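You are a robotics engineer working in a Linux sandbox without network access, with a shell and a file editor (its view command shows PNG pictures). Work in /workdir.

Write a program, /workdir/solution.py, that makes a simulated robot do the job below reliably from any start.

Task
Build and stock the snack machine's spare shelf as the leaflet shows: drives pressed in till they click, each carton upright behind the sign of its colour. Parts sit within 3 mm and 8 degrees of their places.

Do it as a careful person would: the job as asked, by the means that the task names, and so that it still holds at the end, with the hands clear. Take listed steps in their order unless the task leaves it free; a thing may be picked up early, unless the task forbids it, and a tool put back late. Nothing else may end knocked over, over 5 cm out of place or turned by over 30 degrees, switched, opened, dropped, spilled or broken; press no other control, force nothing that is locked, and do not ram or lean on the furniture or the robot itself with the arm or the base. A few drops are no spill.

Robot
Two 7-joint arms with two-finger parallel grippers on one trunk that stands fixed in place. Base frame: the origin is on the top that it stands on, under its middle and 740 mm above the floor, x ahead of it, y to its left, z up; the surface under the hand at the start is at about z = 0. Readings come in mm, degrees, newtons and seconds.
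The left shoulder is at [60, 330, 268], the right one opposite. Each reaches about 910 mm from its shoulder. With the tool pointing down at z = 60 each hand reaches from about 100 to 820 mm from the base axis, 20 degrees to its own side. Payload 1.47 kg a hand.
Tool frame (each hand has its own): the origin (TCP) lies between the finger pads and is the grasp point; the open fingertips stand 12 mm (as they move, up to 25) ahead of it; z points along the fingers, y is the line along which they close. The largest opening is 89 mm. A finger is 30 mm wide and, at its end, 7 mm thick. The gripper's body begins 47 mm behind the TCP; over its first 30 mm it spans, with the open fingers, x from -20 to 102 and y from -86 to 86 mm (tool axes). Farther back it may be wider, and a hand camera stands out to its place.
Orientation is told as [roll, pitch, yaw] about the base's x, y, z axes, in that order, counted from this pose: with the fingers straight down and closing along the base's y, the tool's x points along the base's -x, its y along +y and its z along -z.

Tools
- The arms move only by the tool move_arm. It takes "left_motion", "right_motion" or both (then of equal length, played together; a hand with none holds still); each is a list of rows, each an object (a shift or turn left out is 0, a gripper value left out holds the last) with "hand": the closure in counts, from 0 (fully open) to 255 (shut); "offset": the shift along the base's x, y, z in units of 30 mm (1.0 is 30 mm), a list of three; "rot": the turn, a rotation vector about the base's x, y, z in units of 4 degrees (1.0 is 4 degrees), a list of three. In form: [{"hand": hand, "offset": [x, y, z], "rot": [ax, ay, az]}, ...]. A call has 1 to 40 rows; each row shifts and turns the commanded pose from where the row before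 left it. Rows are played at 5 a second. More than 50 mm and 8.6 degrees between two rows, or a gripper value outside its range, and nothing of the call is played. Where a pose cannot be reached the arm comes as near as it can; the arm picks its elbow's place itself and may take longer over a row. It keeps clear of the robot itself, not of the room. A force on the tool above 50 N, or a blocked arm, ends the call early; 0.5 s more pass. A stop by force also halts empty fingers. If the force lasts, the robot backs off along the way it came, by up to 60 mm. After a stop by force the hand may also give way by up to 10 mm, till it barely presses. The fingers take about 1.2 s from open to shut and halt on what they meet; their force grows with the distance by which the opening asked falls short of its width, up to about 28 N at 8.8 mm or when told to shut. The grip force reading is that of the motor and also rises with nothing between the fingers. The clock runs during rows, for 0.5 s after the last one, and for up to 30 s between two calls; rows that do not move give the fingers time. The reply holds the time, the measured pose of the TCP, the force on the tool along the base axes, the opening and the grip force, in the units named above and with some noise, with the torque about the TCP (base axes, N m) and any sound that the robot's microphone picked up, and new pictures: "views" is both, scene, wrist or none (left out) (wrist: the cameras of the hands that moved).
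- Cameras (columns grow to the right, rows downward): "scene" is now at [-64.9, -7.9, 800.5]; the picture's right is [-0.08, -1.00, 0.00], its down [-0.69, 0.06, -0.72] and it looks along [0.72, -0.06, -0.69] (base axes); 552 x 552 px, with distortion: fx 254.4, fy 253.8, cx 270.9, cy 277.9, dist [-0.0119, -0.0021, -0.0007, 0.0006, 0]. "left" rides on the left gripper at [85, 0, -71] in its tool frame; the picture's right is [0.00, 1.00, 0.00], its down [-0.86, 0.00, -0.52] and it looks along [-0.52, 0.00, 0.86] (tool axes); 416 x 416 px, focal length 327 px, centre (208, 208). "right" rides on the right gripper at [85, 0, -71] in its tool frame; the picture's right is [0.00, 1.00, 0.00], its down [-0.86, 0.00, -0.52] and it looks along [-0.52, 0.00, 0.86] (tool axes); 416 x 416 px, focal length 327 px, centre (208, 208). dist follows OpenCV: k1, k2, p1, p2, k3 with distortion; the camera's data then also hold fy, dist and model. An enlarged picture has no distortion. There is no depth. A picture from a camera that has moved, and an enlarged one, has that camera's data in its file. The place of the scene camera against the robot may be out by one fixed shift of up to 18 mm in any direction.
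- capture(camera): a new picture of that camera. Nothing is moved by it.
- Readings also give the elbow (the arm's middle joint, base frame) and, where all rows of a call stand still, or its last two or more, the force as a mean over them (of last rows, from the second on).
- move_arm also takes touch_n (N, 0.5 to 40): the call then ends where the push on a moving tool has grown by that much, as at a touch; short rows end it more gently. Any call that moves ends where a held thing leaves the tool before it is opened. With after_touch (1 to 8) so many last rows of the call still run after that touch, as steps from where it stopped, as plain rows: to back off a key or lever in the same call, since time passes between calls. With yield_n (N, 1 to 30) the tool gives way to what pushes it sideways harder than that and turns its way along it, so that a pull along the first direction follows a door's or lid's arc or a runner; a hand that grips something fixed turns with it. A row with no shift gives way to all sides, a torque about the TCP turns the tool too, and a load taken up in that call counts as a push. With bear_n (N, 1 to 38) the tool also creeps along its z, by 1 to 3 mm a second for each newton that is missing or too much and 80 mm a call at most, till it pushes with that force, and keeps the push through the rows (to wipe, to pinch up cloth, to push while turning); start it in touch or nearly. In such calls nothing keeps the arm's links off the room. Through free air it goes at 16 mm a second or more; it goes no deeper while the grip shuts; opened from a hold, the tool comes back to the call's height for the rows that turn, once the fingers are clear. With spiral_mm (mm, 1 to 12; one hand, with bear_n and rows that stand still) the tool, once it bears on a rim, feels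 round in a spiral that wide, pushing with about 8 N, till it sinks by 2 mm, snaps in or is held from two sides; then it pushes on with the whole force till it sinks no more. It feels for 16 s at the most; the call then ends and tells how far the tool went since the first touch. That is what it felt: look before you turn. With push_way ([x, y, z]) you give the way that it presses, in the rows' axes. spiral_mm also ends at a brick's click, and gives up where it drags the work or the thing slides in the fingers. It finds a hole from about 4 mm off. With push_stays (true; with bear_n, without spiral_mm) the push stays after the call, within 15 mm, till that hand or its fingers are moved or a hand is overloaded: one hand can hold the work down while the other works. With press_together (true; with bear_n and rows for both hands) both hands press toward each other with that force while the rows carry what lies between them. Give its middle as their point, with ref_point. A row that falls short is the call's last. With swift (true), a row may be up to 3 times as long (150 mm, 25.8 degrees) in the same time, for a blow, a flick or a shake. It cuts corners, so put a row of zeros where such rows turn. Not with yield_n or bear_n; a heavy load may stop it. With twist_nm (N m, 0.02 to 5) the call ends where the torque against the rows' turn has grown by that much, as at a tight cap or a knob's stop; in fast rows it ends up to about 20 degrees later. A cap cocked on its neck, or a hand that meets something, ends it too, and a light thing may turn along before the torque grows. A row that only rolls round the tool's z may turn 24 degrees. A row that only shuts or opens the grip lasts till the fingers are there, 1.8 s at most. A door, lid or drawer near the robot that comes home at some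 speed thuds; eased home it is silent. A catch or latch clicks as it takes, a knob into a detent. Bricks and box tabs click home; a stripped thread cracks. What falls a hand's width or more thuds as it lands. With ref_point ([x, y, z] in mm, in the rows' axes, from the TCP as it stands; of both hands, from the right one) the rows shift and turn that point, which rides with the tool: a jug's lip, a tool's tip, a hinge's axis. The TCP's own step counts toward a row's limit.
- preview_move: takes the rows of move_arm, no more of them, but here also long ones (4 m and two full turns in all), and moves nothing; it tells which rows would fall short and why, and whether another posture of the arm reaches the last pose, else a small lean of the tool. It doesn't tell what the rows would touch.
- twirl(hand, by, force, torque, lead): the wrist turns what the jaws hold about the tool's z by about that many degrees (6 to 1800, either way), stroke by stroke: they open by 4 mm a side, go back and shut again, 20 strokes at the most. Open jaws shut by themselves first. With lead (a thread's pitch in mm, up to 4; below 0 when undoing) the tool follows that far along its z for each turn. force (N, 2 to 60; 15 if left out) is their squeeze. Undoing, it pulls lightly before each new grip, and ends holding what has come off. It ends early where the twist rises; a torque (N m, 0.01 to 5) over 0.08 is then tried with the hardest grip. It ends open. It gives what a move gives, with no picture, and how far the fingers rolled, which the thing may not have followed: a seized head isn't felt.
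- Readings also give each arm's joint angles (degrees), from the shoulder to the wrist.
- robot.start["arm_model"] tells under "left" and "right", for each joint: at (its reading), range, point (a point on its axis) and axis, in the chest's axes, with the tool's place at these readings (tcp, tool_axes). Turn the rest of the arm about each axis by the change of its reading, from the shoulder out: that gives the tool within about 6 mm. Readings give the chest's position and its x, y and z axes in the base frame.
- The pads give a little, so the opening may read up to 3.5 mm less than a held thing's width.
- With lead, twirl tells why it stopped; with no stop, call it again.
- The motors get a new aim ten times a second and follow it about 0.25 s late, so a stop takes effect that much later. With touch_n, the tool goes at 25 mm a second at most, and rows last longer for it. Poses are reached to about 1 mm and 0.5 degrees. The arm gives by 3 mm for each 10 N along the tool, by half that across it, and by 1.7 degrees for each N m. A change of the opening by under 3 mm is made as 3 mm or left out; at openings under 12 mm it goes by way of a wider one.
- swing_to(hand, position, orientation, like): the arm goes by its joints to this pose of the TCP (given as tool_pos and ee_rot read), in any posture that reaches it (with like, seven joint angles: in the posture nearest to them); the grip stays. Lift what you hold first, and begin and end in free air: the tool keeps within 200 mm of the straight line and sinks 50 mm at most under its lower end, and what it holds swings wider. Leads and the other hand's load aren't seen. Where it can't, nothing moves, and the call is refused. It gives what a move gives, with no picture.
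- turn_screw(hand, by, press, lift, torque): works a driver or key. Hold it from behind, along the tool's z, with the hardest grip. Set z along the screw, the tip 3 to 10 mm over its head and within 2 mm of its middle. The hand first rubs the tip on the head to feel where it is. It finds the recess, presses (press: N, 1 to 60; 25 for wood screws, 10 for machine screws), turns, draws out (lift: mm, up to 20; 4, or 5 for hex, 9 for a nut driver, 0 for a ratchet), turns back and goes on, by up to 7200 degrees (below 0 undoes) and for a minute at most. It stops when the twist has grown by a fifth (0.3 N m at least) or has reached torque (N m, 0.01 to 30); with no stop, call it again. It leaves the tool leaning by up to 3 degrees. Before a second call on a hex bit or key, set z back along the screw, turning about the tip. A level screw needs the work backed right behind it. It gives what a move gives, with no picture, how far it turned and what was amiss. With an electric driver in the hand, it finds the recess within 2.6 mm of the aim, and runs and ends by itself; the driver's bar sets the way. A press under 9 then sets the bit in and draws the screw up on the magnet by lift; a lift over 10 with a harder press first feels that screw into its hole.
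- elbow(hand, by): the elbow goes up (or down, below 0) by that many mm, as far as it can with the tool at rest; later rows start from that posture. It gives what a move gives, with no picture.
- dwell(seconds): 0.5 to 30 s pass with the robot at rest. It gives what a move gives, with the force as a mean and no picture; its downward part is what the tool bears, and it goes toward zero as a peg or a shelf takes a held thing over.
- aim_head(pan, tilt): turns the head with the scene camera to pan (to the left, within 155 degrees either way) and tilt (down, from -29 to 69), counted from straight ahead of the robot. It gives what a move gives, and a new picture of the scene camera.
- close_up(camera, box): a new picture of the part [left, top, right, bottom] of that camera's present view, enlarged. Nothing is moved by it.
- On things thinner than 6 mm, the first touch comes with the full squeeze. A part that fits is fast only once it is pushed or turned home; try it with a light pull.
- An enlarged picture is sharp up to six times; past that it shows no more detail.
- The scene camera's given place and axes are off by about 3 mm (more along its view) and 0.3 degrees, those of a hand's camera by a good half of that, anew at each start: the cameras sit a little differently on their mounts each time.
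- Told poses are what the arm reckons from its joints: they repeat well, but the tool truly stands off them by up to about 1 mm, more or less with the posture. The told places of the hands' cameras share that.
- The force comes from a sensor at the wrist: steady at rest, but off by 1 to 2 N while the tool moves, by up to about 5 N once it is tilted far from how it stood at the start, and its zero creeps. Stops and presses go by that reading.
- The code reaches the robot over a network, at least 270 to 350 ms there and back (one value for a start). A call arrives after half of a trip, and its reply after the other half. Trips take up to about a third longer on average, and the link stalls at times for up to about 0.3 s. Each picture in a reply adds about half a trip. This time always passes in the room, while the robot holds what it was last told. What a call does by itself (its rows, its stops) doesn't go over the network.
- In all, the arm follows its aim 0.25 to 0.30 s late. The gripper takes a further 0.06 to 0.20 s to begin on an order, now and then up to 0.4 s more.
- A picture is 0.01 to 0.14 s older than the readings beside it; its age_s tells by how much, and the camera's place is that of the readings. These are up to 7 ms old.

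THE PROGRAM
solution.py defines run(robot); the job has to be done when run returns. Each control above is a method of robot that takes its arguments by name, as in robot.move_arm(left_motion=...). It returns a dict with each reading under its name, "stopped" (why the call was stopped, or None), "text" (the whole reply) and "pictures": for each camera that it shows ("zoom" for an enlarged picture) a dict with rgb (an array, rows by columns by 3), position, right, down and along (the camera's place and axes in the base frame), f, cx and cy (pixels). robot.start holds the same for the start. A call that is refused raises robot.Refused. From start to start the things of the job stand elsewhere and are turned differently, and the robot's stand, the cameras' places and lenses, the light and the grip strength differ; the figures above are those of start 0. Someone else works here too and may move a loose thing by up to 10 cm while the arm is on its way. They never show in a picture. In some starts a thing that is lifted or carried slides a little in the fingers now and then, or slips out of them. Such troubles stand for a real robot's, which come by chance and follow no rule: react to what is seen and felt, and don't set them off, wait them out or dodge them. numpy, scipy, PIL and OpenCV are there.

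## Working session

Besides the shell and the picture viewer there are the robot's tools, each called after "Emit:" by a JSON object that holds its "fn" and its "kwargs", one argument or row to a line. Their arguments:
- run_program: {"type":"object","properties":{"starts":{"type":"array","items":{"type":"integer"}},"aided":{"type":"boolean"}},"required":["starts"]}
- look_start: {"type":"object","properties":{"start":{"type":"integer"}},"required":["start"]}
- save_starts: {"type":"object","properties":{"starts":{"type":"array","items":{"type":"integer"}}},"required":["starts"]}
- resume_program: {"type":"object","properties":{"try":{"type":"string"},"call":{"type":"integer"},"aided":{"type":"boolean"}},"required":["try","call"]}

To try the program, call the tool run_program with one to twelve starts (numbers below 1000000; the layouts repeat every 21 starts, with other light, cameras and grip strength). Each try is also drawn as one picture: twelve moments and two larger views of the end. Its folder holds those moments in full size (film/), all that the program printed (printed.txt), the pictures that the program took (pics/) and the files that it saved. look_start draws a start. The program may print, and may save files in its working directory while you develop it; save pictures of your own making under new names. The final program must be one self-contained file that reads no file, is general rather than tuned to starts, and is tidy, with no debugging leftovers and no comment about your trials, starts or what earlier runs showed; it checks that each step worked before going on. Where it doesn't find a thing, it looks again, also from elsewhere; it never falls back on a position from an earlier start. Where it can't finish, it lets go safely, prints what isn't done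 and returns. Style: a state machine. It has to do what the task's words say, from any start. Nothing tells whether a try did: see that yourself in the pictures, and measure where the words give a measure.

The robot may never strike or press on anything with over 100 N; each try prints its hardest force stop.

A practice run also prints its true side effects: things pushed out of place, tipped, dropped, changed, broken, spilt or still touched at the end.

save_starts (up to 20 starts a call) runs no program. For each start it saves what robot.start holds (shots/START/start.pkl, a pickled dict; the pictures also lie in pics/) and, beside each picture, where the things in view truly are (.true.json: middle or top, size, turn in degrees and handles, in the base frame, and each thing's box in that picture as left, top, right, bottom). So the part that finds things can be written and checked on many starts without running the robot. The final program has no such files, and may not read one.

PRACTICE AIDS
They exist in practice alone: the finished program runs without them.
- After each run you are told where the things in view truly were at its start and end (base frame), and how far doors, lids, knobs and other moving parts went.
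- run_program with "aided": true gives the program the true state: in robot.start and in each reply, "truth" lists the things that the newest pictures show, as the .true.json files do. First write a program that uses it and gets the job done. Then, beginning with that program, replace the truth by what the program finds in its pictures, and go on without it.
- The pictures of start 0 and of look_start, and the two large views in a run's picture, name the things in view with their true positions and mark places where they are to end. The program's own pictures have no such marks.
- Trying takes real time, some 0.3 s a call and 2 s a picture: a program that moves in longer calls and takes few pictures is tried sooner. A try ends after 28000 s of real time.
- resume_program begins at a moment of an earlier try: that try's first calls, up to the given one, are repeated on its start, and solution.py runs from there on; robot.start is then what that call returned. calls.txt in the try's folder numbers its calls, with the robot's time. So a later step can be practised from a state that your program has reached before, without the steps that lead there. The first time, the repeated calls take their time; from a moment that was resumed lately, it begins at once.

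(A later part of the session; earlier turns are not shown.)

```bash
cd /workdir; cat src/d_find.py
```

```text
# ---------------------------------------------------------------- finding and fitting

def spread(x, y, z, roll, pitch, yaw):
    """Standard deviations of a pose, from mm and degrees."""
    return np.array([x, y, z, *np.radians([roll, pitch, yaw])])


LYING_FLAT = spread(20, 20, 0.02, 0.005, 0.005, 10)
LYING_ANYHOW = spread(20, 20, 3, 10, 10, 15)
IN_SLOT = spread(1.5, 1.5, 2, 3, 3, 1)
IN_FINGERS = spread(4, 0.4, 4, 0.5, 5, 0.5)
ON_MOUNT = spread(2.5, 2.5, 4, 0.4, 0.4, 0.4)
ON_HEAD = spread(15, 15, 15, 0.4, 0.4, 0.4)
VIEW_DRIFT = spread(0.8, 0.8, 0.8, 0.01, 0.01, 0.01)
ATTITUDES = Rotation.random(5000, 0).as_matrix()
BALL = np.vstack([ATTITUDES[:40, 0], ATTITUDES[:20, 1] / 2])


def difference(pose, other, about):
    """The shift and turn, in the frame `about`, that take `other` to `pose`."""
    step = inverse(about) @ pose @ inverse(other) @ about
    return np.concatenate([step[:3, 3], cv2.Rodrigues(step[:3, :3])[0][:, 0]])


def adjust(unknowns, outlines, scale):
    """Move bodies and camera mounts so that the outlines meet the edges that were found for them.

    Each unknown is (body or camera, the pose it is expected at, frame of its spread, its spread).
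    """
    size = 6 * len(unknowns)
    for _ in range(5):
        matrix, vector = np.zeros((size, size)), np.zeros(size)
        for body, outline in outlines:
            misses = outline.misses(body.pose)
            slopes = np.zeros((len(misses), size))
            for index, (thing, _, about, _) in enumerate(unknowns):
                if thing is body:
                    slopes[:, 6 * index:6 * index + 6] = outline.slopes(body.pose, about)
                elif thing is outline.view.camera:
                    slopes[:, 6 * index:6 * index + 6] = -outline.slopes(body.pose, outline.view.told)
            weights = outline.weights(misses, scale) / max(1.0, len(misses) / 60)
            weighted = slopes.T * weights
            matrix += weighted @ slopes
            vector += weighted @ misses
        for index, (thing, expected, about, deviation) in enumerate(unknowns):
            rows = np.arange(6 * index, 6 * index + 6)
            matrix[rows, rows] += deviation ** -2
            vector[rows] += difference(thing.mount if isinstance(thing, Camera) else thing.pose, expected, about) / deviation ** 2
        for step, (thing, _, about, _) in zip(-np.linalg.solve(matrix, vector).reshape(-1, 6), unknowns):
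            if isinstance(thing, Camera):
                thing.mount = nudged(about, step) @ thing.mount
            else:
                thing.pose = nudged(about, step) @ inverse(about) @ thing.pose


def drifting(views):
    """Copies of views that may each be a little off, and the unknowns for that."""
    views = [copy.copy(view) for view in views]
    for view in views:
        view.camera = copy.copy(view.camera)
    return views, [(view.camera, view.camera.mount, np.eye(4), VIEW_DRIFT) for view in views]


def fit(body, views, others, deviation, about=None, spans=(6, 4, 2.5), drift=False):
    """Refine a body's pose on the edges in these views; gives the share of its outline that was found."""
    views, unknowns = drifting(views) if drift else (views, [])
    unknowns.append((body, body.pose, frame(body.centre) if about is None else about, deviation))
    spacing = 6 if body.shape.radius > 140 else 3
    for span in spans:
        outlines = [Outline(view, body, others, spacing).search(span) for view in views]
        adjust(unknowns, [(body, outline) for outline in outlines], span / 2.5)
    found = np.concatenate([outline.agreement(body.pose) for outline in outlines])
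    return float(found.sum()) / max(len(found), 20)


def calibrate(camera, deviation, views, deck, deck_deviation, others, tools=()):
    """Fit a camera's mount and the deck together; for a hand camera, its open fingertips help."""
    unknowns = [(deck, deck.pose, frame(deck.centre), deck_deviation), (camera, camera.mount, np.eye(4), deviation)]
    fingers = [(Body(FINGERTIPS, tool), view) for tool, view in zip(tools, views)]
    for span, finger_span in ((6, 0), (4, 0), (3, 7), (2.5, 4), (2, 2)):
        outlines = [(deck, Outline(view, deck, others, 6).search(span)) for view in views]
        outlines += [(body, Outline(view, body, [], 3).search(finger_span)) for body, view in fingers if finger_span]
        adjust(unknowns, outlines, max(span, finger_span) / 2.5)
    return float(np.concatenate([outline.agreement(body.pose) for body, outline in outlines]).mean())


def spins(first, last, step):
    return [turn(Z, yaw) for yaw in np.arange(first, last, step)]


def resting(shape, axes, x, y, level):
    """The pose of a shape that lies with these axes on this level, its middle over (x, y)."""
    middle = axes @ shape.centre
    return frame((x - middle[0], y - middle[1], level - (shape.vertices @ axes[2]).min()), axes)


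def open_labels(view, known, colour=None):
    """A view's labels, less the floor and what known bodies account for; a part of this colour may lie over those."""
    labels, covered = view.labels.copy(), view.cover(known, grow=1)
    if colour in LABELS:
        covered &= (labels != LABELS.index(colour)) | view.cover([body for body in known if colour in body.shape.materials], grow=1)
    labels[view.cover(view.extra, grow=6) | covered | ~view.cover([TABLE])] = LABELS.index("hidden")
    return labels


def shadow_of(shape, pose, eye, level, corner, size, grain):
    """The materials of a shape, as the eye sees them against a level plane."""
    canvas = np.zeros((size, size), np.uint8)
    pieces = [apply(pose, corners) for corners in shape.corners]
    order = range(len(pieces)) if len(pieces) > 5 else np.argsort([-np.linalg.norm(p.mean(0) - eye) for p in pieces])
    for index in order:
        rays = pieces[index] - eye
        spots = eye[:2] + rays[:, :2] * (level - eye[2]) / np.minimum(rays[:, 2:], -1)
        paint(canvas, np.clip((spots - corner) / grain, -2000, 2000), MATERIAL[shape.materials[index]] + 1)
    return canvas


def matches(shape, attitudes, sights, seed, reach, grain):
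    """For each attitude, the place within reach of the seed where the shape suits the labels best.

    Sights are pairs of a view and its labels. Gives (area in mm2 that speaks for it, pose), best first.
    """
    steps = np.round(np.broadcast_to(reach, 2) / grain).astype(int)
    poses = [resting(shape, axes, *seed) for axes in attitudes]
    scores = np.zeros((len(poses), 2 * steps[1] + 1, 2 * steps[0] + 1), np.float32)
    for view, labels in sights:
        middle = np.mean([apply(pose, shape.centre) for pose in poses], axis=0)
        rays = np.vstack([apply(pose, shape.vertices) for pose in poses[::3]]) - view.origin
        spots = view.origin[:2] + rays[:, :2] * (middle[2] - view.origin[2]) / np.minimum(rays[:, 2:], -1)
        half = math.ceil(min(np.abs(spots - middle[:2]).max(), 3 * shape.radius) / grain) + 1
        grid = np.stack(np.meshgrid(*[middle[k] + grain * np.arange(-half - steps[k], half + steps[k] + 1) for k in (0, 1)],
                                    middle[2:]), -1)[:, :, 0]
        pixels = np.float32(view.project(grid))
        evidence = {name: cv2.remap(cv2.blur(SUPPORT[name][labels], (2, 2)), pixels[..., 0] + 0.5, pixels[..., 1] + 0.5,
                                    cv2.INTER_LINEAR) for name in set(shape.materials)}
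        for score, pose in zip(scores, poses):
            canvas = shadow_of(shape, pose, view.origin, middle[2], middle[:2] - half * grain, 2 * half + 1, grain)
            for name, values in evidence.items():
                score += cv2.matchTemplate(values, np.float32(canvas == MATERIAL[name] + 1), cv2.TM_CCORR)
    found = []
    for score, pose in zip(scores, poses):
        row, column = np.unravel_index(np.argmax(score), score.shape)
        found.append((float(score[row, column]) * grain ** 2, shifted(pose, (*((column, row) - steps) * grain, 0))))
    return sorted(found, key=lambda match: -match[0])


def support_for(body, sights):
    """The area (mm2) of a body's silhouettes that the labels speak for, and their whole area in sight."""
    score = area = 0.0
    for view, labels in sights:
        canvas = np.zeros(labels.shape, np.uint8)
        pieces = [apply(body.pose, corners) for corners in body.shape.corners]
        for index in np.argsort([-np.linalg.norm(piece.mean(0) - view.origin) for piece in pieces]):
            paint(canvas, np.clip(view.project(pieces[index]), -4000, 4000), index + 1)
        pixel = (view.local(body.centre)[2] / view.f) ** 2
        for index, name in enumerate(body.shape.materials):
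            under = labels[(canvas == index + 1) & (labels != LABELS.index("hidden"))]
            score, area = score + pixel * SUPPORT[name][under].sum(), area + pixel * len(under)
    return score, area


def blobs(sights, label, height, least):
    """Where the patches with this label lie, if at this height; the largest first."""
    found = []
    for view, labels in sights:
        mask = cv2.morphologyEx(np.uint8(labels == LABELS.index(label)), cv2.MORPH_OPEN, np.ones((3, 3), np.uint8))
        _, _, stats, centres = cv2.connectedComponentsWithStats(mask)
        for pixels, centre in zip(stats[1:, cv2.CC_STAT_AREA], centres[1:]):
            place = view.on_level(centre, height)
            area = pixels * (view.local(place)[2] / view.f) ** 2
            if least < area < 20000 and np.all((place[:2] > WORKTOP[0]) & (place[:2] < WORKTOP[1])):
                found.append((area, place))
    return [place for _, place in sorted(found, key=lambda blob: -blob[0])]


def level_at(bodies, x, y):
    """Height of the table, tray or deck floor at this place."""
    level = 0.0
    for body in bodies:
        local = apply(inverse(body.pose), (x, y, 0))
        if body.shape.radius > 140 and body.shape.high[2] < 30 and np.all(np.abs(local[:2] - body.shape.centre[:2])
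                                                                          < body.shape.high[:2] - body.shape.centre[:2]):
            level = max(level, body.shape.piece_high[0, 2])
    return level


def clearance(part, others):
    """How far a part is from the nearest other body, up to 6 mm; negative if it reaches into one."""
    points = apply(part.pose, part.shape.skin)
    return min(body.shape.gap(apply(inverse(body.pose), points), 6) for body in others)


def surround(feet, middle, slack):
    """Whether these points of support lie round a middle, or within this slack of that."""
    return len(feet) > 0 and cv2.pointPolygonTest(cv2.convexHull(np.float32(feet[:, :2])), middle[:2], True) > -slack


def is_borne(part, others):
    """Whether a part could lie so: not deep in anything, and with something to rest on under its middle or either side."""
    points = apply(part.pose, part.shape.skin)
    feet = points[points[:, 2] - Relief(others).under(points, 4) < 5]
    return surround(feet, part.centre, 10) and clearance(part, others) > -4.5


def lift_clear(part, others):
    """Raise a part by the little that it seems to reach into what it lies on."""
    for rise in (0, 1, 2, 3):
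        if clearance(Body(part.shape, shifted(part.pose, rise * Z)), others) > -0.3:
            part.pose = shifted(part.pose, rise * Z)
            break


def laid_level(part, others):
    """The pose, if there is one near the part's own, in which it would rest level on what is under it."""
    shape = part.shape
    axes = min((aligning(part.pose[:3, :3] @ rest[2], Z) for rest in part.kind.rests + [ON_BACK, ON_SIDES[1]]), key=angle_of)
    pose = resting(shape, axes @ part.pose[:3, :3], *part.centre[:2], 0)
    level = level_at(others, *part.centre[:2])
    if part.kind.thin and abs(pose[2, 1]) > 0.9:
        points = apply(pose, np.clip(shape.skin, shape.low + (4, 0, 4), shape.high - (4, 0, 4)))
        heights = Relief(others).under(points, 1)
        level = heights.max()
        if not surround(points[heights > level - 0.7], part.centre, 0):
            return None
    pose = shifted(pose, level * Z)
    near = angle_of(axes) < 15 and abs(part.vertices[:, 2].min() - level) < 7
    return pose if near and (angle_of(axes) < 6 or clearance(Body(shape, pose), others) > -3) else None


def settle(part, views, others):
    """Fit a loose part; if it comes out nearly level on its support, lay it level. Gives the share of outline found."""
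    share = fit(part, views, others, LYING_ANYHOW, spans=(7, 5, 3, 2), drift=True)
    free, level = part.pose, laid_level(part, others)
    if level is not None:
        part.pose = level
        level_share = fit(part, views, others, spread(20, 20, 0.5, 0.01, 0.01, 10), spans=(3, 2), drift=True)
        if level_share > share - (0.2 if part.kind.thin else 0.08 if angle_of(inverse(free) @ level) < 6 else 0.02):
            part.pose = shifted(part.pose, Z * (apply(level, part.shape.centre) - part.centre))
            return level_share
        part.pose = free
    lift_clear(part, others)
    return share


def carve(part, sights, others, points):
    """For each point in space, how much the views speak for or against the part being there."""
    votes = np.zeros(len(points), np.float32)
    for view, labels in sights:
        patches = np.uint8(SUPPORT[part.colour][labels] > 0.9)
        cv2.drawContours(patches, cv2.findContours(patches, cv2.RETR_EXTERNAL, cv2.CHAIN_APPROX_SIMPLE)[0], -1, 1, -1)
        pixels = view.project(points)
        column, row = np.clip(pixels + 0.5, 0, view.size - 1).astype(int).T
        cells, cell = np.unique(row // 3 * 1000 + column // 3, return_inverse=True)
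        reach, _, material = cast(others + view.extra, view.origin, view.rays(np.column_stack(divmod(cells, 1000)[::-1]) * 3 + 1))
        exposed = (np.linalg.norm(points - view.origin, axis=1) < reach[cell]) & (material[cell] != MATERIAL[part.colour])
        votes += np.where(patches[row, column], 1, -1.0 * exposed) * view.inside(pixels)
    return np.where(points[:, 2] < Relief(others).under(points, 0) - 4, -1, votes / len(sights))


def tumbles(part, sights, others, seed):
    """Poses at any height and slant near the seed in which the part fills the space that shows its colour, best first."""
    shape, grain = part.shape, 3
    margin = math.ceil(shape.radius / grain) + 1
    cells = np.arange(-margin - 16, margin + 17)
    grid = np.stack(np.meshgrid(cells, cells, cells, indexing="ij"), -1).reshape(-1, 3)
    votes = carve(part, sights, others, grid * grain + (*seed[:2], 55.0))
    strides = len(cells) ** np.arange(2, -1, -1)
    spots = np.flatnonzero(np.all((np.abs(grid) <= 16) & (grid % 2 == 0), axis=1))
    spots = spots[np.argsort(-votes[spots[:, None] + np.int32(BALL * shape.radius * 0.6 / grain) @ strides].sum(1))[:200]]
    points = shape.skin[::len(shape.skin) // 70] - shape.centre
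    offsets = np.int32(np.round(points @ ATTITUDES.transpose(0, 2, 1) / grain)) @ strides
    scores = np.array([votes[spot + offsets].mean(1) for spot in spots])
    return [(scores[:, index].max(), frame(grid[spots[scores[:, index].argmax()]] * grain + (*seed[:2], 55) - axes @ shape.centre, axes))
            for index in np.argsort(-scores.max(0))[:150] for axes in [ATTITUDES[index]]]


def distinct(part, found, count):
    """The best few of these scored poses, but for those that are much like a better one."""
    chosen = []
    for score, pose in found:
        if len(chosen) < count and score > max(0, 0.75 * found[0][0]) and all(
                angle_of(inverse(other) @ pose @ flip) > 30 for other in chosen for flip in part.kind.flips):
            chosen.append(pose)
    return chosen


def locate(part, views, others, seed):
    """Find how a part lies near the seed. Gives the evidence for it (mm2), or 0 if it is not there."""
    sights = [(view, open_labels(view, [body for body in others if isinstance(body, Part)], part.colour)) for view in views]
    attitudes = [spin @ rest for rest in part.kind.rests for spin in spins(0, 360, 12)]
    guesses = distinct(part, matches(part.shape, attitudes, sights, (*seed[:2], level_at(others, *seed[:2])), 36, 2.0), 4)
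    best = (0, 0, None)
    for tumbled in (False, True):
        for part.pose in distinct(part, tumbles(part, sights, others, seed), 6) if tumbled else guesses:
            share = settle(part, views, others)
            score, area = support_for(part, sights)
            if share > 0.58 and score > 0.35 * area and score * (0.5 + share) > best[0] and is_borne(part, others):
                best = score * (0.5 + share), share, part.pose
        if best[1] > 0.9 or len(views) < 2:
            break
    part.pose = best[2]
    return best[0]


class Traces:
    """What a view shows, pixel by pixel, of the edges and the face of a plate that could be anywhere."""

    BINS = 12

    def __init__(self, view, material, known):
        self.view = view
        level = cv2.blur(view.rgb.mean(-1), (5, 5))[..., None] + 40
        slopes = np.stack([cv2.Sobel(view.rgb, -1, *order) / (8 * level) for order in ((1, 0), (0, 1))], -1)
        angles = np.arange(self.BINS) * math.pi / self.BINS
        across = np.moveaxis(np.linalg.norm(slopes @ np.float32([-np.sin(angles), np.cos(angles)]), axis=2), -1, 0)
        edges = np.clip((across - 2 * np.roll(across, self.BINS // 2, 0) - 0.015) / 0.04, 0, 1)
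        edges = np.array([cv2.dilate(layer, np.ones((3, 3), np.uint8)) for layer in edges])
        hidden = view.cover(view.extra + [body for body in known if body.shape is LEAFLET], grow=5)
        shown = np.where(view.cover([body for body in known if isinstance(body, Part)]), 0.4, 1) * ~hidden
        self.edges = np.float32((np.maximum(2 * edges - 1, -shown) - 0.7 * edges * self.known_edges(known)) * ~hidden)
        plain = material in ("steel", "white")
        rough = np.clip((across.max(0) - 0.03) / 0.04, 0, 1)
        self.face = np.float32(shown * (SUPPORT[material][view.labels] * (0.4 if plain else 1) - 2 * rough * plain))

    def bin_of(self, along):
        return np.round(np.arctan2(along[..., 1], along[..., 0]) / math.pi * self.BINS).astype(int) % self.BINS

    def known_edges(self, bodies):
        """For each direction, the pixels near an edge of these bodies."""
        layers = np.zeros((self.BINS, *self.view.rgb.shape[:2]), np.uint8)
        for body in bodies:
            planes, eye = body.shape.edge_planes, apply(inverse(body.pose), self.view.origin)
            ends = body.vertices[body.shape.edges[(planes[..., :3] @ eye + planes[..., 3] > 0).any(1)]]
            for a, b in self.view.project(ends[self.view.local(ends)[..., 2].min(1) > 30]):
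                cv2.line(layers[self.bin_of(b - a)], np.int32(a.round()), np.int32(b.round()), 1, 4)
        return layers | np.roll(layers, 1, 0) | np.roll(layers, -1, 0)

    def lines(self, count):
        """The ends, as rays, of the longest straight edges; those that nothing known explains come first."""
        detector = cv2.createLineSegmentDetector(cv2.LSD_REFINE_STD, 1.0, quant=1.2)
        found = [detector.detect(np.uint8(layer.clip(0, 255)))[0] for layer in cv2.split(self.view.rgb)]
        ends = np.vstack([np.zeros((0, 2, 2))] + [lines.reshape(-1, 2, 2) for lines in found if lines is not None])
        along = ends[:, 1] - ends[:, 0]
        points = ends[:, :1] + along[:, None] * np.linspace(0.1, 0.9, 9)[:, None]
        worth = np.linalg.norm(along, axis=1) * self.read(self.edges, points, self.bin_of(along)[:, None]).mean(1)
        chosen = []
        for index in np.argsort(-worth):
            if len(chosen) < count and worth[index] > 7 and all(
                    np.abs(np.sort(ends[index], 0) - np.sort(ends[other], 0)).max() > 5 for other in chosen):
                chosen.append(index)
        return self.view.rays(ends[chosen])

    def read(self, layers, pixels, *layer):
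        cells = np.clip(pixels + 0.5, 0, self.view.size - 1).astype(np.int32)
        return layers[(*layer, cells[..., 1], cells[..., 0])] * self.view.inside(pixels)

    def score(self, centres, lengths, heights):
        """How well rectangles, given by their middles and half sides, suit the picture."""
        signs = np.array([(-1, -1), (1, -1), (1, 1), (-1, 1)])
        corners = self.view.project(centres[:, None] + signs[:, :1] * lengths[:, None] + signs[:, 1:] * heights[:, None])
        sides = np.roll(corners, -1, 1) - corners
        points = corners[:, :, None] + sides[:, :, None] * np.linspace(0.1, 0.9, 8)[:, None]
        outline = self.read(self.edges, points, self.bin_of(sides)[..., None]).mean(2) @ (0.3, 0.2, 0.3, 0.2)
        spots = np.array([((1 - a) * (1 - b), a * (1 - b), a * b, (1 - a) * b)
                          for a in np.linspace(0.08, 0.92, 7) for b in (0.25, 0.5, 0.75)])
        breadth = np.abs(sides[:, 0, 0] * sides[:, 1, 1] - sides[:, 0, 1] * sides[:, 1, 0]) / np.linalg.norm(sides[:, 0], axis=1).clip(1)
        return outline + self.read(self.face, spots @ corners).mean(1) * np.clip((breadth - 6) / 12, 0, 1)


def edges_in_space(first, second):
    """The lines, as pairs of end points, on which the straight edges of two views meet just over the table."""
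    for a, b in itertools.product(first.lines(45), second.lines(45)):
        normals = [unit(np.cross(*rays)) for rays in (a, b)]
        if np.linalg.norm(np.cross(*normals)) > 0.08:
            along, gap = unit(np.cross(*normals)), second.view.origin - first.view.origin
            ends = np.vstack([first.view.origin + a * (gap @ normals[1] / (a @ normals[1]))[:, None],
                              second.view.origin - b * (gap @ normals[0] / (b @ normals[0]))[:, None]])
            at = ends @ along
            if -6 < ends[:, 2].min() and ends[:, 2].max() < 135 and np.ptp(at[:2]) + np.ptp(at[2:]) > 1.3 * np.ptp(at):
                yield ends[at.argmin()], ends[at.argmax()]


def plates_along(line, size):
    """All the rectangles of this size that have the line in one of their sides, as middles and half sides."""
    along, seen = unit(line[1] - line[0]), np.linalg.norm(line[1] - line[0])
    for side, depth in (size, size[::-1]):
        if 0.3 * side < seen < side + 8:
            rolls = np.linspace(0, 2 * math.pi, int(1.6 * depth), endpoint=False)[:, None]
            out = np.hstack([np.cos(rolls), np.sin(rolls)]) @ aligning(Z, along)[:, :2].T * depth / 2
            for slide in np.linspace(-1, 1, 2 * int(abs(side - seen) / 8) + 3) * (abs(side - seen) / 2 + 1):
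                halves = [np.broadcast_to(along * side / 2, out.shape), out]
                yield np.stack([np.mean(line, 0) + slide * along + out, *(halves if side == size[0] else halves[::-1])], 1)


def locate_plate(part, views, others, slots):
    """Find a thin part in any attitude from its straight edges, or else in one of these slots. Sets its pose, or None."""
    traces = [Traces(view, part.colour, others) for view in views]
    size = (part.shape.high - part.shape.low)[[0, 2]]
    plates = np.vstack([np.zeros((0, 3, 3))] + [plates for pair in itertools.combinations(traces, 2)
                                                for line in edges_in_space(*pair) for plates in plates_along(line, size)])
    foot = plates[:, 0, 2] - np.abs(plates[:, 1:, 2]).sum(1)
    plates = plates[(foot > -6) & (foot < 75)]

    def score(plates):
        return np.mean([trace.score(*plates.transpose(1, 0, 2)) for trace in traces], axis=0)

    guesses = [(slot @ frame(axes=turn(X, lean)), IN_SLOT, 0.45) for slot in slots for lean in (0, 6, -6)]
    scores = np.concatenate([score(some) for some in np.array_split(plates, len(plates) // 20000 + 1)])
    for _ in range(5):
        if scores.max(initial=0) < 0.1:
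            break
        centre, length, height = plates[np.argmax(scores)]
        scores[np.linalg.norm(np.abs(plates) - np.abs(plates[np.argmax(scores)]), axis=2).max(1) < 7] = -1
        axes = np.column_stack([unit(length), unit(np.cross(height, length)), unit(height)])
        guesses.append((frame(centre - height, axes), LYING_ANYHOW, 1.22))
    best = (0, None)
    for part.pose, deviation, least in guesses:
        share = fit(part, views, others, deviation, spans=(5, 3, 2), drift=True)
        worth = score(np.array([[part.centre, *(part.pose[:3, [0, 2]] * size / 2).T]]))[0] + share
        if share > 0.6 and worth > least and worth - least / 2 > best[0] and is_borne(part, others):
            best = worth - least / 2, part.pose
    part.pose = best[1]


def whiteness(part, views):
    """How white these views show the patches of a part that should be printed."""
    total = weight = 0.0
    for view, ranges in itertools.product(views, part.kind.marks):
        eye = unit(apply(inverse(part.pose), view.origin) - part.shape.centre)
        x, z = np.meshgrid(*[np.linspace(*limits, 15) for limits in ranges])
        pixels = view.project(apply(part.pose, np.stack([x, 0 * x + np.sign(eye[1]) * part.shape.high[1], z], -1)))
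        if view.inside(pixels).all():
            rgb = view.sample(pixels)
            total, weight = total + eye[1] ** 2 * np.mean(rgb.min(-1) / rgb.max(-1).clip(1)), weight + eye[1] ** 2
    return total / max(weight, 0.3)


def tell_top(part, views, others):
    """A fallen part may fit its outline either way up: decide by its print or by its rounded corners."""
    options = []
    for part.pose in (part.pose, part.pose @ frame(2 * part.shape.centre, turn(Y, 180))):
        share = 0 if part.kind.marks else fit(part, views, others, LYING_ANYHOW, spans=(3, 2), drift=True)
        options.append((share + whiteness(part, views) + 0.04 * part.pose[2, 2], part.pose))
    part.pose = max(options, key=lambda option: option[0])[1]
    if abs(part.pose[2, 1]) > 0.9:
        settle(part, views, others)
    lift_clear(part, others)


def read_lanes(view, leaflet):
    """The colours of the lanes from left to right, as the leaflet's plan shows them, or None."""
    across, up = np.meshgrid(*[np.arange(*limits) for limits in PLAN_PANEL])
    pixels = view.project(apply(leaflet.pose @ BOARD, np.stack([across, up, 0 * up], -1)))
    labels = np.where(view.inside(pixels), label_colours(view.sample(pixels)), 0)
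    masks = {colour: labels == LABELS.index(colour) for colour in LANE_COLOURS}
    if min(mask.sum() for mask in masks.values()) < 60:
        return None
    middles = {colour: np.median(across[mask]) for colour, mask in masks.items()}
    return sorted(middles, key=middles.get) if np.diff(sorted(middles.values())).min() > 15 else None
```

```bash
cd /workdir; cat src/g_cell.py; cat replay.py sheet.py
```

```text
# ---------------------------------------------------------------- the robot among the things

DECK_DRIFT = spread(4, 4, 0.02, 0.005, 0.005, 1.0)
IN_PLACE = spread(1, 1, 0.4, 2, 1, 1.5)
FIXED = spread(*[0.01] * 6)


class Cell:
    """The robot, and what it has seen of the things around it."""

    def __init__(self, robot):
        self.robot, self.readings = robot, robot.start
        self.left, self.right = self.arms = [Arm(self, "left"), Arm(self, "right")]
        self.head, self.panorama = Camera(), None
        self.deck, self.leaflet = Body(DECK, None, "deck"), Body(LEAFLET, None, "leaflet")
        self.tray, self.rack = self.trays = [Body(PLAIN_TRAY, None, "tray"), Body(RACK_TRAY, None, "rack")]
        self.sounds, self.emptied, self.trays_seen = "", [], None
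        self.parts = [Part(kind, colour) for kind in KINDS.values() for colour in kind.shapes
                      for _ in range(len(PLACES[kind.name]) // len(kind.shapes))]

    def call(self, name, **arguments):
        reply = getattr(self.robot, name)(**arguments)
        if "left_tool_pos" in reply:
            self.readings = reply
        self.sounds += str(reply.get("heard") or "")
        for arm in self.arms:
            if arm.held:
                arm.held.pose = arm.pose @ arm.grip
        return reply

    def bodies(self, *less):
        things = [self.deck, self.leaflet, self.tray, self.rack] + self.parts
        return [thing for thing in things if thing.pose is not None and thing not in less]

    def scenery(self, *less):
        return [TABLE] + self.bodies(*less)

    # ---- moving

    def relief_for(self, arm):
        """What a load has to pass over, if all of that is known."""
        if arm.held and all(part.pose is not None for part in self.parts):
            return Relief(self.bodies(arm.held, self.leaflet))
        return None

    def aloft(self, arm, pose, relief=None):
        """This tool pose, raised so far that the hand and its load clear everything."""
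        points = apply(pose, arm.bulk)
        rise = max(0.0, HEADROOM - relief.room(points, 30) if relief else CRUISE - points[:, 2].min())
        while gap_to_sheet(self.leaflet, points + Z * rise) < 30:
            rise += 15
        return shifted(pose, Z * rise)

    def travel(self, arm, goal, opening=None, stay_up=False):
        """Go up, across and down to a pose, with the other arm out of the way. Tells whether the hand got there.

        Where rows would bring the arm's links too near something, the rest of the way is gone by the joints.
        """
        for other in self.arms:
            if other is not arm and goal is not arm.rest and not other.held:
                self.park(other)
        arm.square_up()
        relief = self.relief_for(arm)
        end = self.aloft(arm, goal, relief) if stay_up else goal
        way = [arm.aim] + straight(arm.aim, end, 40, arm.spin_to(end), None if arm.held else arm.chain.shoulder)
        heights = np.array([self.aloft(arm, pose, relief)[2, 3] for pose in way])
        heights = maximum_filter1d(heights, 3, mode="nearest") if relief else heights
        heights = np.minimum(np.maximum.accumulate(heights), np.maximum.accumulate(heights[::-1])[::-1])
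        corners = [arm.aim] + [shifted(pose, Z * (z - pose[2, 3])) for pose, z in zip(way, heights)] + [end]
        poses = [pose for a, b in zip(corners, corners[1:]) if np.abs(a - b).max() > 1e-3 for pose in straight(a, b, 48)]
        whole = poses + straight(end, goal)
        safe = arm.safe_rows(whole)
        if arm.follow(poses[:safe] or [arm.aim], opening)["stopped"]:
            return False
        if safe < len(whole) or not arm.is_at(end, 12):
            arm.move(self.aloft(arm, arm.aim))
            arm.swing(self.aloft(arm, end))
        arm.square_up()
        if not arm.is_at(end) and math.dist(arm.pose[:2, 3], end[:2, 3]) < 15:
            arm.move(end)
        return arm.is_at(end, 5)

    def park(self, arm):
        if not arm.is_at(arm.rest, 10):
            self.travel(arm, arm.rest)

    def free_spot(self, arm, pose):
        """The tool's pose for setting its load down, turned as at this pose, where nothing else stands."""
        relief, tool = Relief(self.bodies(arm.held)), pose @ inverse(arm.grip)
        options = []
        for x, y in itertools.product(range(380, 621, 40), arm.sign * np.arange(0, 521, 40)):
            points = apply(tool, arm.bulk) + (x - pose[0, 3], y - pose[1, 3], 0)
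            over = shifted(tool, (x - pose[0, 3], y - pose[1, 3], -relief.room(points, 25)))
            options.append((over[2, 3] + abs(y) / 50 + 10 * arm.strain(shifted(over, CRUISE * Z)), over))
        return min(options, key=lambda option: option[0])[1]

    # ---- looking

    def look_at(self, arm, point, distance, yaw, pitch):
        """A view of the point, from the nearest direction to the given one that the arm can take."""
        for swing, lean in itertools.product((0, 25, -25, 50, -50, 80, -80, 120, -120), (pitch, 0, -15)):
            pose = self.aloft(arm, looking_at(point, distance, yaw + swing, lean))
            if arm.strain(pose) < 2:
                self.travel(arm, pose, None if arm.held else WIDEST)
                return arm.look()
        return None

    def look_round(self, point, distance, first_yaw=90, sides=2):
        """Views of a point from several sides, by the nearer hand."""
        arm = self.left if point[1] > 0 else self.right
        views = [self.look_at(arm, point, distance, arm.sign * (first_yaw + 90 * side), 8) for side in range(sides)]
        return [view for view in views if view]

    def look_closer(self, part):
        """Views of a fitted part from that side of the deck on which no carton can hide it."""
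        yaw = yaw_of(self.deck.pose) + (90 if part.place[1, 3] < -20 else -90)
        arm = self.left if part.centre[1] + 200 * math.sin(math.radians(yaw)) > 0 else self.right
        views = [self.look_at(arm, part.centre, 240, yaw + aside, 8) for aside in (-40, 40)]
        return [view for view in views if view]

    def zoom(self, point, radius, arm=None):
        """An enlarged view of the surroundings of a point, from this arm's camera or else from the head."""
        wide = arm.wide if arm else self.panorama
        if arm:
            wide.told = arm.pose @ arm.bracket
        half = min(wide.f * radius / wide.local(point)[2], wide.size.min() / 2 - 1)
        middle = np.clip(wide.project(point), half, wide.size - half - 1)
        corners = [int(round(value)) for value in (*(middle - half), *(middle + half))]
        picture = self.call("close_up", camera=arm.side if arm else "scene", box=corners)["pictures"]["zoom"]
        hands = [other.fingers for other in self.arms] + [Body(HAND, other.pose) for other in self.arms if other is not arm]
        hands += [limb for other in self.arms if other is not arm for limb in other.limbs]
        return View(picture, wide.camera, wide.told if arm else told_pose(picture), hands, self.trays)

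    def post_witness(self, busy, pose):
        """Bring the free hand to where its camera sees the face of a thin part at this pose. Gives that arm, or None."""
        arm = self.left if busy is self.right else self.right
        point = apply(pose, 30 * Z)
        taken = np.vstack([busy.skeleton(busy.pose), busy.skeleton(shifted(busy.pose, point - busy.pose[:3, 3]))])
        options = []
        for bearing, distance in itertools.product(arm.sign * np.arange(40, 141, 10), (430, 500)):
            tool = looking_at(point, distance, bearing + 180, -22)
            cost = arm.strain(tool) + 3 * abs(turn(Z, bearing)[:, 0] @ pose[:3, 0]) ** 2 + distance / 500
            if cost < math.inf and self.aloft(arm, tool)[2, 3] < tool[2, 3] + 1 and cdist(arm.skeleton(tool), taken).min() > 170:
                options.append((cost, tool))
        if not options:
            return None
        self.travel(arm, min(options, key=lambda option: option[0])[1], WIDEST)
        return arm

    def views_of(self, part, arm, witness=None):
        """Views of a part from the hand that is at it, from the head and from a witness."""
        views = [arm.look(), self.zoom(part.centre, 160)]
        return views + ([self.zoom(part.centre, max(110, part.shape.radius + 30), witness)] if witness else [])

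    def overview(self):
        """Views from the head of both halves of the table."""
        for arm in self.arms:
            if not arm.held:
                self.park(arm)
        if self.panorama is None:
            picture = self.call("aim_head", pan=0, tilt=57)["pictures"]["scene"]
            self.panorama = View(picture, self.head, told_pose(picture))
        return [self.zoom((480, y, 0), 380) for y in (310, -310)]

    # ---- the deck, the trays and the leaflet

    def spot_deck(self, views):
        sights = [(view, open_labels(view, [])) for view in views]
        self.deck.pose = matches(DECK, spins(0, 360, 4), sights, (500, 0, 3.5), (170, 330), 4)[0][1]

    def match_deck(self, view, reach):
        yaw = yaw_of(self.deck.pose)
        self.deck.pose = matches(DECK, spins(yaw - 6, yaw + 7, 1.5), [(view, open_labels(view, []))],
                                 (*self.deck.pose[:2, 3], 3.5), reach, 2)[0][1]

    def calibrate_hand(self, arm):
        """Settle how the hand's camera sits, from three views of the deck."""
        sides = ((170, 0), (90, 22), (10, 0)) if arm is self.left else ((-150, 5), (-70, 22), (10, 0))
        views = [self.look_at(arm, self.deck.centre, 290, yaw, pitch) for yaw, pitch in sides]
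        if None in views:
            return False
        arm.camera.mount = np.eye(4)
        self.match_deck(views[1], 40)
        tools = [view.extra[0].pose for view in views]
        return calibrate(arm.camera, ON_MOUNT, views, self.deck, LYING_FLAT, [TABLE], tools) > 0.6

    def calibrate_head(self, views, seen):
        """Settle where the head's camera is, given where it first showed the deck."""
        told = views[0].told
        self.head.mount = inverse(told) @ shifted(told, self.deck.pose[:3, 3] - seen[:3, 3]) @ self.head.mount
        return calibrate(self.head, ON_HEAD, views, self.deck, FIXED, [TABLE]) > 0.5

    def spot_trays(self, views):
        """The poses in which these views from the head show the plain tray and the rack."""
        sights, poses = [(view, open_labels(view, [self.deck])) for view in views], []
        for tray, y in ((self.tray, 330), (self.rack, -300)):
            body = Body(tray.shape, matches(PLAIN_TRAY, spins(-20, 21, 2), sights, (490, y, 0), (120, 220), 4)[0][1])
            fit(body, views, [TABLE, self.deck], LYING_FLAT, spans=(6, 4, 2))
            poses.append(body.pose)
        return poses

    def inspect(self, tray):
        """Look closely at a tray and at what is on it."""
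        views = self.look_round(tray.centre + 15 * Z, *((330, 45) if tray is self.rack else (400, 90)))
        fit(tray, views, [TABLE, self.deck], LYING_FLAT, spans=(8, 4, 2))
        self.refresh(views)

    def follow_trays(self):
        """See from the head whether a tray was pushed; what stood on it has then gone along."""
        earlier, self.trays_seen = self.trays_seen, self.spot_trays(self.overview())
        for tray, before, now in zip(self.trays, earlier, self.trays_seen):
            move = now @ inverse(before)
            if np.linalg.norm(apply(move, tray.vertices) - tray.vertices, axis=1).max() > 3:
                for part in self.parts:
                    if part.place is None and part.pose is not None and level_at([tray], *part.centre[:2]):
                        part.pose = move @ part.pose
                self.emptied = [move @ slot for slot in self.emptied] if tray is self.rack else self.emptied
                tray.pose = move @ tray.pose
                self.inspect(tray)

    def spot_leaflet(self):
        view = self.zoom((200, 0, 60), 400)
        sights = [(view, open_labels(view, [self.deck]))]
        self.leaflet.pose = resting(LEAFLET, np.eye(3), 200, 0, 0)
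        for reach in (150, 30):
            self.leaflet.pose = matches(LEAFLET, spins(-24, 25, 3), sights, (*self.leaflet.centre[:2], 0), reach, 5)[0][1]
        fit(self.leaflet, [view], [TABLE], LYING_FLAT, spans=(10, 6, 3))

    def carry_along(self):
        """Keep the fitted parts with the deck."""
        for part in self.parts:
            if part.place is not None:
                part.pose = self.deck.pose @ part.place

    def find_deck(self):
        """Look for the deck anew, from the head and then from close by."""
        self.spot_deck(self.overview())
        self.carry_along()
        arm = next((arm for arm in self.arms if arm.held), None) or (self.left if self.deck.centre[1] > 0 else self.right)
        view = self.look_at(arm, self.deck.centre, 300, arm.sign * 90, 15)
        return view is not None and self.follow_deck([view])

    def follow_deck(self, views):
        """Refit the deck on these views; false if it isn't where it was."""
        before, fits = self.deck.pose, []
        for shift in (0 * X, 7 * Y, -7 * Y, 7 * X, -7 * X):
            self.deck.pose = before @ frame(shift)
            self.carry_along()
            fits.append((fit(self.deck, views, self.scenery(), DECK_DRIFT, spans=(7, 4, 3)), self.deck.pose))
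            if fits[0][0] > 0.72:
                break
        share, pose = max(fits, key=lambda found: found[0])
        self.deck.pose = pose if share > 0.5 else before
        self.carry_along()
        return share > 0.5

    def fit_with_deck(self, part, views, expected, about, deviation, spans):
        """Fit a part and the deck together, trusting the first view's pose. Gives the share of the part's outline found."""
        others, unknowns = drifting(views[1:])
        views, part.pose = views[:1] + others, expected
        unknowns += [(self.deck, self.deck.pose, frame(self.deck.centre), DECK_DRIFT), (part, expected, about, deviation)]
        for span in spans:
            outlines = [(body, Outline(view, body, self.scenery(), spacing).search(min(span, widest)))
                        for body, spacing, widest in ((part, 3, 12), (self.deck, 6, 5)) for view in views]
            adjust(unknowns, outlines, span / 2.5)
        found = np.concatenate([outline.agreement(part.pose, 2) for _, outline in outlines[:len(views)]])
        return found.sum() / max(len(found), 20)

    def sight_load(self, arm, views, grip):
        """Measure how the held part, first taken with this grip, now sits in the fingers; it may have slid down."""
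        fits, deck = [], self.deck.pose
        guesses = [(arm.held.pose, (4, 3, 2.5), 0.03)]
        guesses += [(shifted(arm.pose @ grip, -slid * way_out(arm.pose)), (10, 6, 4, 2.5), -slid / 150) for slid in (0, 7, 14, 21)]
        for expected, spans, favour in guesses:
            self.deck.pose = deck
            share = self.fit_with_deck(arm.held, views, expected, arm.pose, IN_FINGERS, spans)
            fits.append((share + favour, arm.held.pose, self.deck.pose))
            if max(found[0] for found in fits) > (0.75 if len(fits) > 1 else 0.98):
                break
        share, arm.held.pose, self.deck.pose = max(fits, key=lambda found: found[0])
        arm.grip = inverse(arm.pose) @ arm.held.pose
        self.carry_along()
        return share

    # ---- the parts

    def slot_of(self, part):
        """The slot of the rack in which a part stands, or None."""
        slots = [self.rack.pose @ slot for slot in RACKS.get(part.kind.name, ())]
        return next((slot for slot in slots if np.linalg.norm(slot[:3, 3] - part.pose[:3, 3]) < 9 and part.pose[2, 2] > 0.9), None)

    def open_slots(self, part, views):
        """The slots of the deck, well seen in these views, into which a thin part may have fallen."""
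        return [slot for slot in (self.deck.pose @ place for place in PLACES[part.kind.name])
                if sum(view.inside(view.project(apply(slot, part.shape.vertices))).all() for view in views) > 1
                and all(np.linalg.norm(body.pose[:3, 3] - slot[:3, 3]) > 8 for body in self.bodies())]

    def stands_in(self, part, slot, views):
        """Whether a part stands or leans in this slot; sets its pose."""
        for lean, play, least in ((0, 0.5, 0.68), (14, 4, 0.82), (-14, 4, 0.82)):
            part.pose = slot @ frame(5 * Z, turn(X, lean)) @ frame(-5 * Z)
            if fit(part, views, self.scenery(part), spread(0.6, 0.6, 0.1, play, 0.05, 0.5), part.pose, (5, 3, 2), True) > least:
                return True
        return False

    def confirm(self, part, views):
        """Whether a loose part still lies where it was seen; refines its pose."""
        before, slot = part.pose, self.slot_of(part)
        if slot is not None:
            found = self.stands_in(part, slot, views) or part.colour in LANE_COLOURS and self.tinted(part, slot, views)
        else:
            found = (settle(part, views, self.scenery(part)) > 0.5 and clearance(part, self.scenery(part)) > -7
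                     and (part.colour == "steel" or self.colour_share(part, views) > 0.15))
        part.pose = part.pose if found else before
        return found

    def tinted(self, part, pose, views):
        """Whether the part's colour shows at this pose, which it is then given."""
        part.pose = pose
        return self.colour_share(part, views) > 0.3

    @staticmethod
    def colour_share(part, views):
        score, area = support_for(part, [(view, open_labels(view, [])) for view in views])
        return score / max(area, 1.0)

    def count_rack(self, views):
        """Find the thin parts in the slots of the rack."""
        for name, slots in RACKS.items():
            for slot in [self.rack.pose @ slot for slot in slots]:
                missing = [Part(part.kind, part.colour, slot) for part in self.parts if part.kind.name == name and part.pose is None]
                taken = [body.pose for body in self.bodies(self.rack)] + self.emptied
                if not missing or any(np.linalg.norm(pose[:3, 3] - slot[:3, 3]) < 15 for pose in taken):
                    continue
                best = max(missing, key=lambda part: self.colour_share(part, views))
                if (name != "sign" or self.colour_share(best, views) > 0.1) and self.confirm(best, views):
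                    next(part for part in self.parts if part.name == best.name and part.pose is None).pose = best.pose

    def seeds_for(self, part, views):
        """Places where these views show patches of the part's colour that nothing known accounts for."""
        known = self.bodies(self.tray, self.rack, self.deck)
        label = {"black": "dark", "steel": "light", "white": "light"}.get(part.colour, part.colour)
        seeds = []
        for seed in blobs([(view, open_labels(view, known, part.colour)) for view in views], label, 0.7 * part.shape.high[2], 200):
            seeds += [seed] if all(np.linalg.norm(seed - other) > 25 for other in seeds) else []
        return seeds

    def pick_out(self, views):
        """Find the missing parts that these views show."""
        for part in sorted(self.parts, key=lambda part: -np.prod(part.shape.high - part.shape.low)):
            if part.pose is not None:
                continue
            others = self.scenery()
            if part.kind.thin:
                locate_plate(part, views, others, self.open_slots(part, views))
            else:
                finds = [(locate(part, views, others, seed), part.pose) for seed in self.seeds_for(part, views)[:5]]
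                part.pose = max(finds, key=lambda find: find[0])[1] if finds else None
            if part.pose is not None and (part.kind.thin or part.kind.marks):
                tell_top(part, views, others)

    def refresh(self, views):
        """Bring the loose parts up to date with these views."""
        for part in self.parts:
            if part.place is None and part.pose is not None:
                showing = [view for view in views if view.inside(view.project(part.vertices), 8).all()
                           and len(Outline(view, part, self.scenery()).points) > 20]
                if showing and not self.confirm(part, showing):
                    part.lose()
        self.count_rack(views)
        self.pick_out(views)

    def search(self, part):
        """Look for a missing part: where it was, then wherever the head sees its colour, then all over."""
        def places():
            if part.last_seen is not None:
                yield part.last_seen, 280, 30, 3
                yield part.last_seen, 380, 75, 3
            for seed in self.seeds_for(part, self.overview())[:4]:
                yield seed, 300, 45, 2
            for y in (400, 130, -130, -400):
                yield (500, y, 20), 400, 20, 3

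        self.follow_trays()
        for place in places() if part.pose is None else ():
            self.refresh(self.look_round(*place))
            if part.pose is not None:
                break
        return part.pose is not None

    def is_covered(self, part):
        """Whether a loose part lies over much of this one."""
        points = apply(part.pose, part.shape.skin)
        loose = Relief([other for other in self.parts if other.place is None and other.pose is not None])
        return np.mean(loose.under(points, 15) > points[:, 2]) > 0.2

    def sits_right(self, part, views):
        """Whether a fitted part shows in its place."""
        share = self.fit_with_deck(part, views, part.pose, frame(part.centre), IN_PLACE, (5, 3, 2.5)) if views else 0
        off = difference(part.pose, self.deck.pose @ part.place, frame(part.centre))
        self.carry_along()
        end_up = abs(off[2]) + abs(off[4]) * part.shape.high[0]
        return share > 0.55 and np.linalg.norm(off[:3]) < 3.5 and np.linalg.norm(off[3:]) < math.radians(8) and end_up < 5.5
from lib import *
np.set_printoptions(suppress=True,precision=1,linewidth=200)
_K=(1,1,1,57,57,57)
class _R: pass
def recs(run): return pickle.load(open(f'/workdir/runs/{run}/rec.pkl','rb'))
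def replay(run,i,R=None):
    r=(R or recs(run))[i]
    files=sorted(glob.glob(f'/workdir/runs/{run}/pics/*.png'),key=lambda f:int(os.path.basename(f).split('_')[0]))[2:]
    rb=_R(); rb.start=pickle.load(open('/workdir/shots/1/start.pkl','rb')); c=Cell(rb)
    for b,(pose,place,*more) in zip([c.deck,c.leaflet,c.tray,c.rack]+c.parts,r['state']):
        b.pose=pose
        if isinstance(b,Part): b.place=place; b.last_seen=(more or [None])[0]
    vs=[]
    for serial,told,mount,gain,f,mid,extra in r['views']:
        cam=Camera(); cam.mount=mount; cam.gain=gain if run>'014' else np.ones(3,np.float32)*.85
        vs.append(View(dict(rgb=cv2.imread(files[serial])[:,:,::-1],f=f,cx=mid[0]+.5,cy=mid[1]+.5),cam,told,[Body(HAND if w=='hand' else limb_shape(-w) if w<0 else finger_shape(w),p) for w,p in extra],c.trays))
    return c,(None if r['part'] is None else c.parts[r['part']]),vs,r
def show(c,bodies,vs,size=560,span=2.5):
    return [cv2.resize(draw(v,[Outline(v,b,c.scenery(),3).search(span) for b in bodies],2,.8),(size,size),interpolation=cv2.INTER_AREA) for v in vs]
from drops import *
def culprit(c,name,r):
    kind=name.split()[-1]; col=name.split()[0] if ' ' in name else ''
    known=[p.centre for p in c.parts if p.pose is not None and p.kind.name==kind]
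    ts=[t for t in r['truth'] if kind in t['name'] and col in t['name'] and all(np.linalg.norm(k-t['centre'])>8 for k in known)]
    return ts[-1] if ts else None
def crop(v,p,rad,size=200):
    m=v.project(np.array(p)); h=v.f*rad/v.local(np.array(p))[2]
    M=np.array([[2*h/size,0,m[0]-h],[0,2*h/size,m[1]-h]])
    return cv2.warpAffine(np.clip(255*(v.rgb/255)**.8,0,255).astype(np.uint8)[:,:,::-1],M,(size,size),flags=cv2.INTER_CUBIC|cv2.WARP_INVERSE_MAP)
def grid(ims,n):
    ims=ims+[np.zeros_like(ims[0])]*(-len(ims)%n)
    return np.vstack([np.hstack(ims[i:i+n]) for i in range(0,len(ims),n)])
if __name__=='__main__':
    ims=[]; cache={}
    for k,(run,name,i) in enumerate(drops('013')):
        if not re.search(sys.argv[1],name): continue
        R=cache.setdefault(run,None) or recs(run); cache[run]=R
        c,_,vs,r=replay(run,i,R); t=culprit(c,name,r)
        if not t or not vs: print(k,run,name,i,'no truth'); continue
        print(k,run[9:],name,'r%d'%i,t['centre'],'tilt',t['tilt'],t['foot_top_z'],end=' | ')
        im=np.hstack([crop(v,t['centre'],max(t['size'])*.55+25,190) for v in (vs*2)[:2]]); cv2.putText(im,str(k),(3,16),0,.6,(0,255,255),2); ims.append(im)
    cv2.imwrite('/tmp/s.png',grid(ims,4))
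def zoomed(c,p,v,t,size=250):
    im=draw(v,[Outline(v,p,c.scenery(),3).search(2.5)] if p.pose is not None else [],3,.8); m=v.project(np.array(t['centre']))*3; h=3*v.f*(p.shape.radius+15)/v.local(np.array(t['centre']))[2]
    return cv2.resize(cv2.getRectSubPix(im,(int(2*h),int(2*h)),tuple(map(float,m))),(size,size),interpolation=cv2.INTER_AREA)
```

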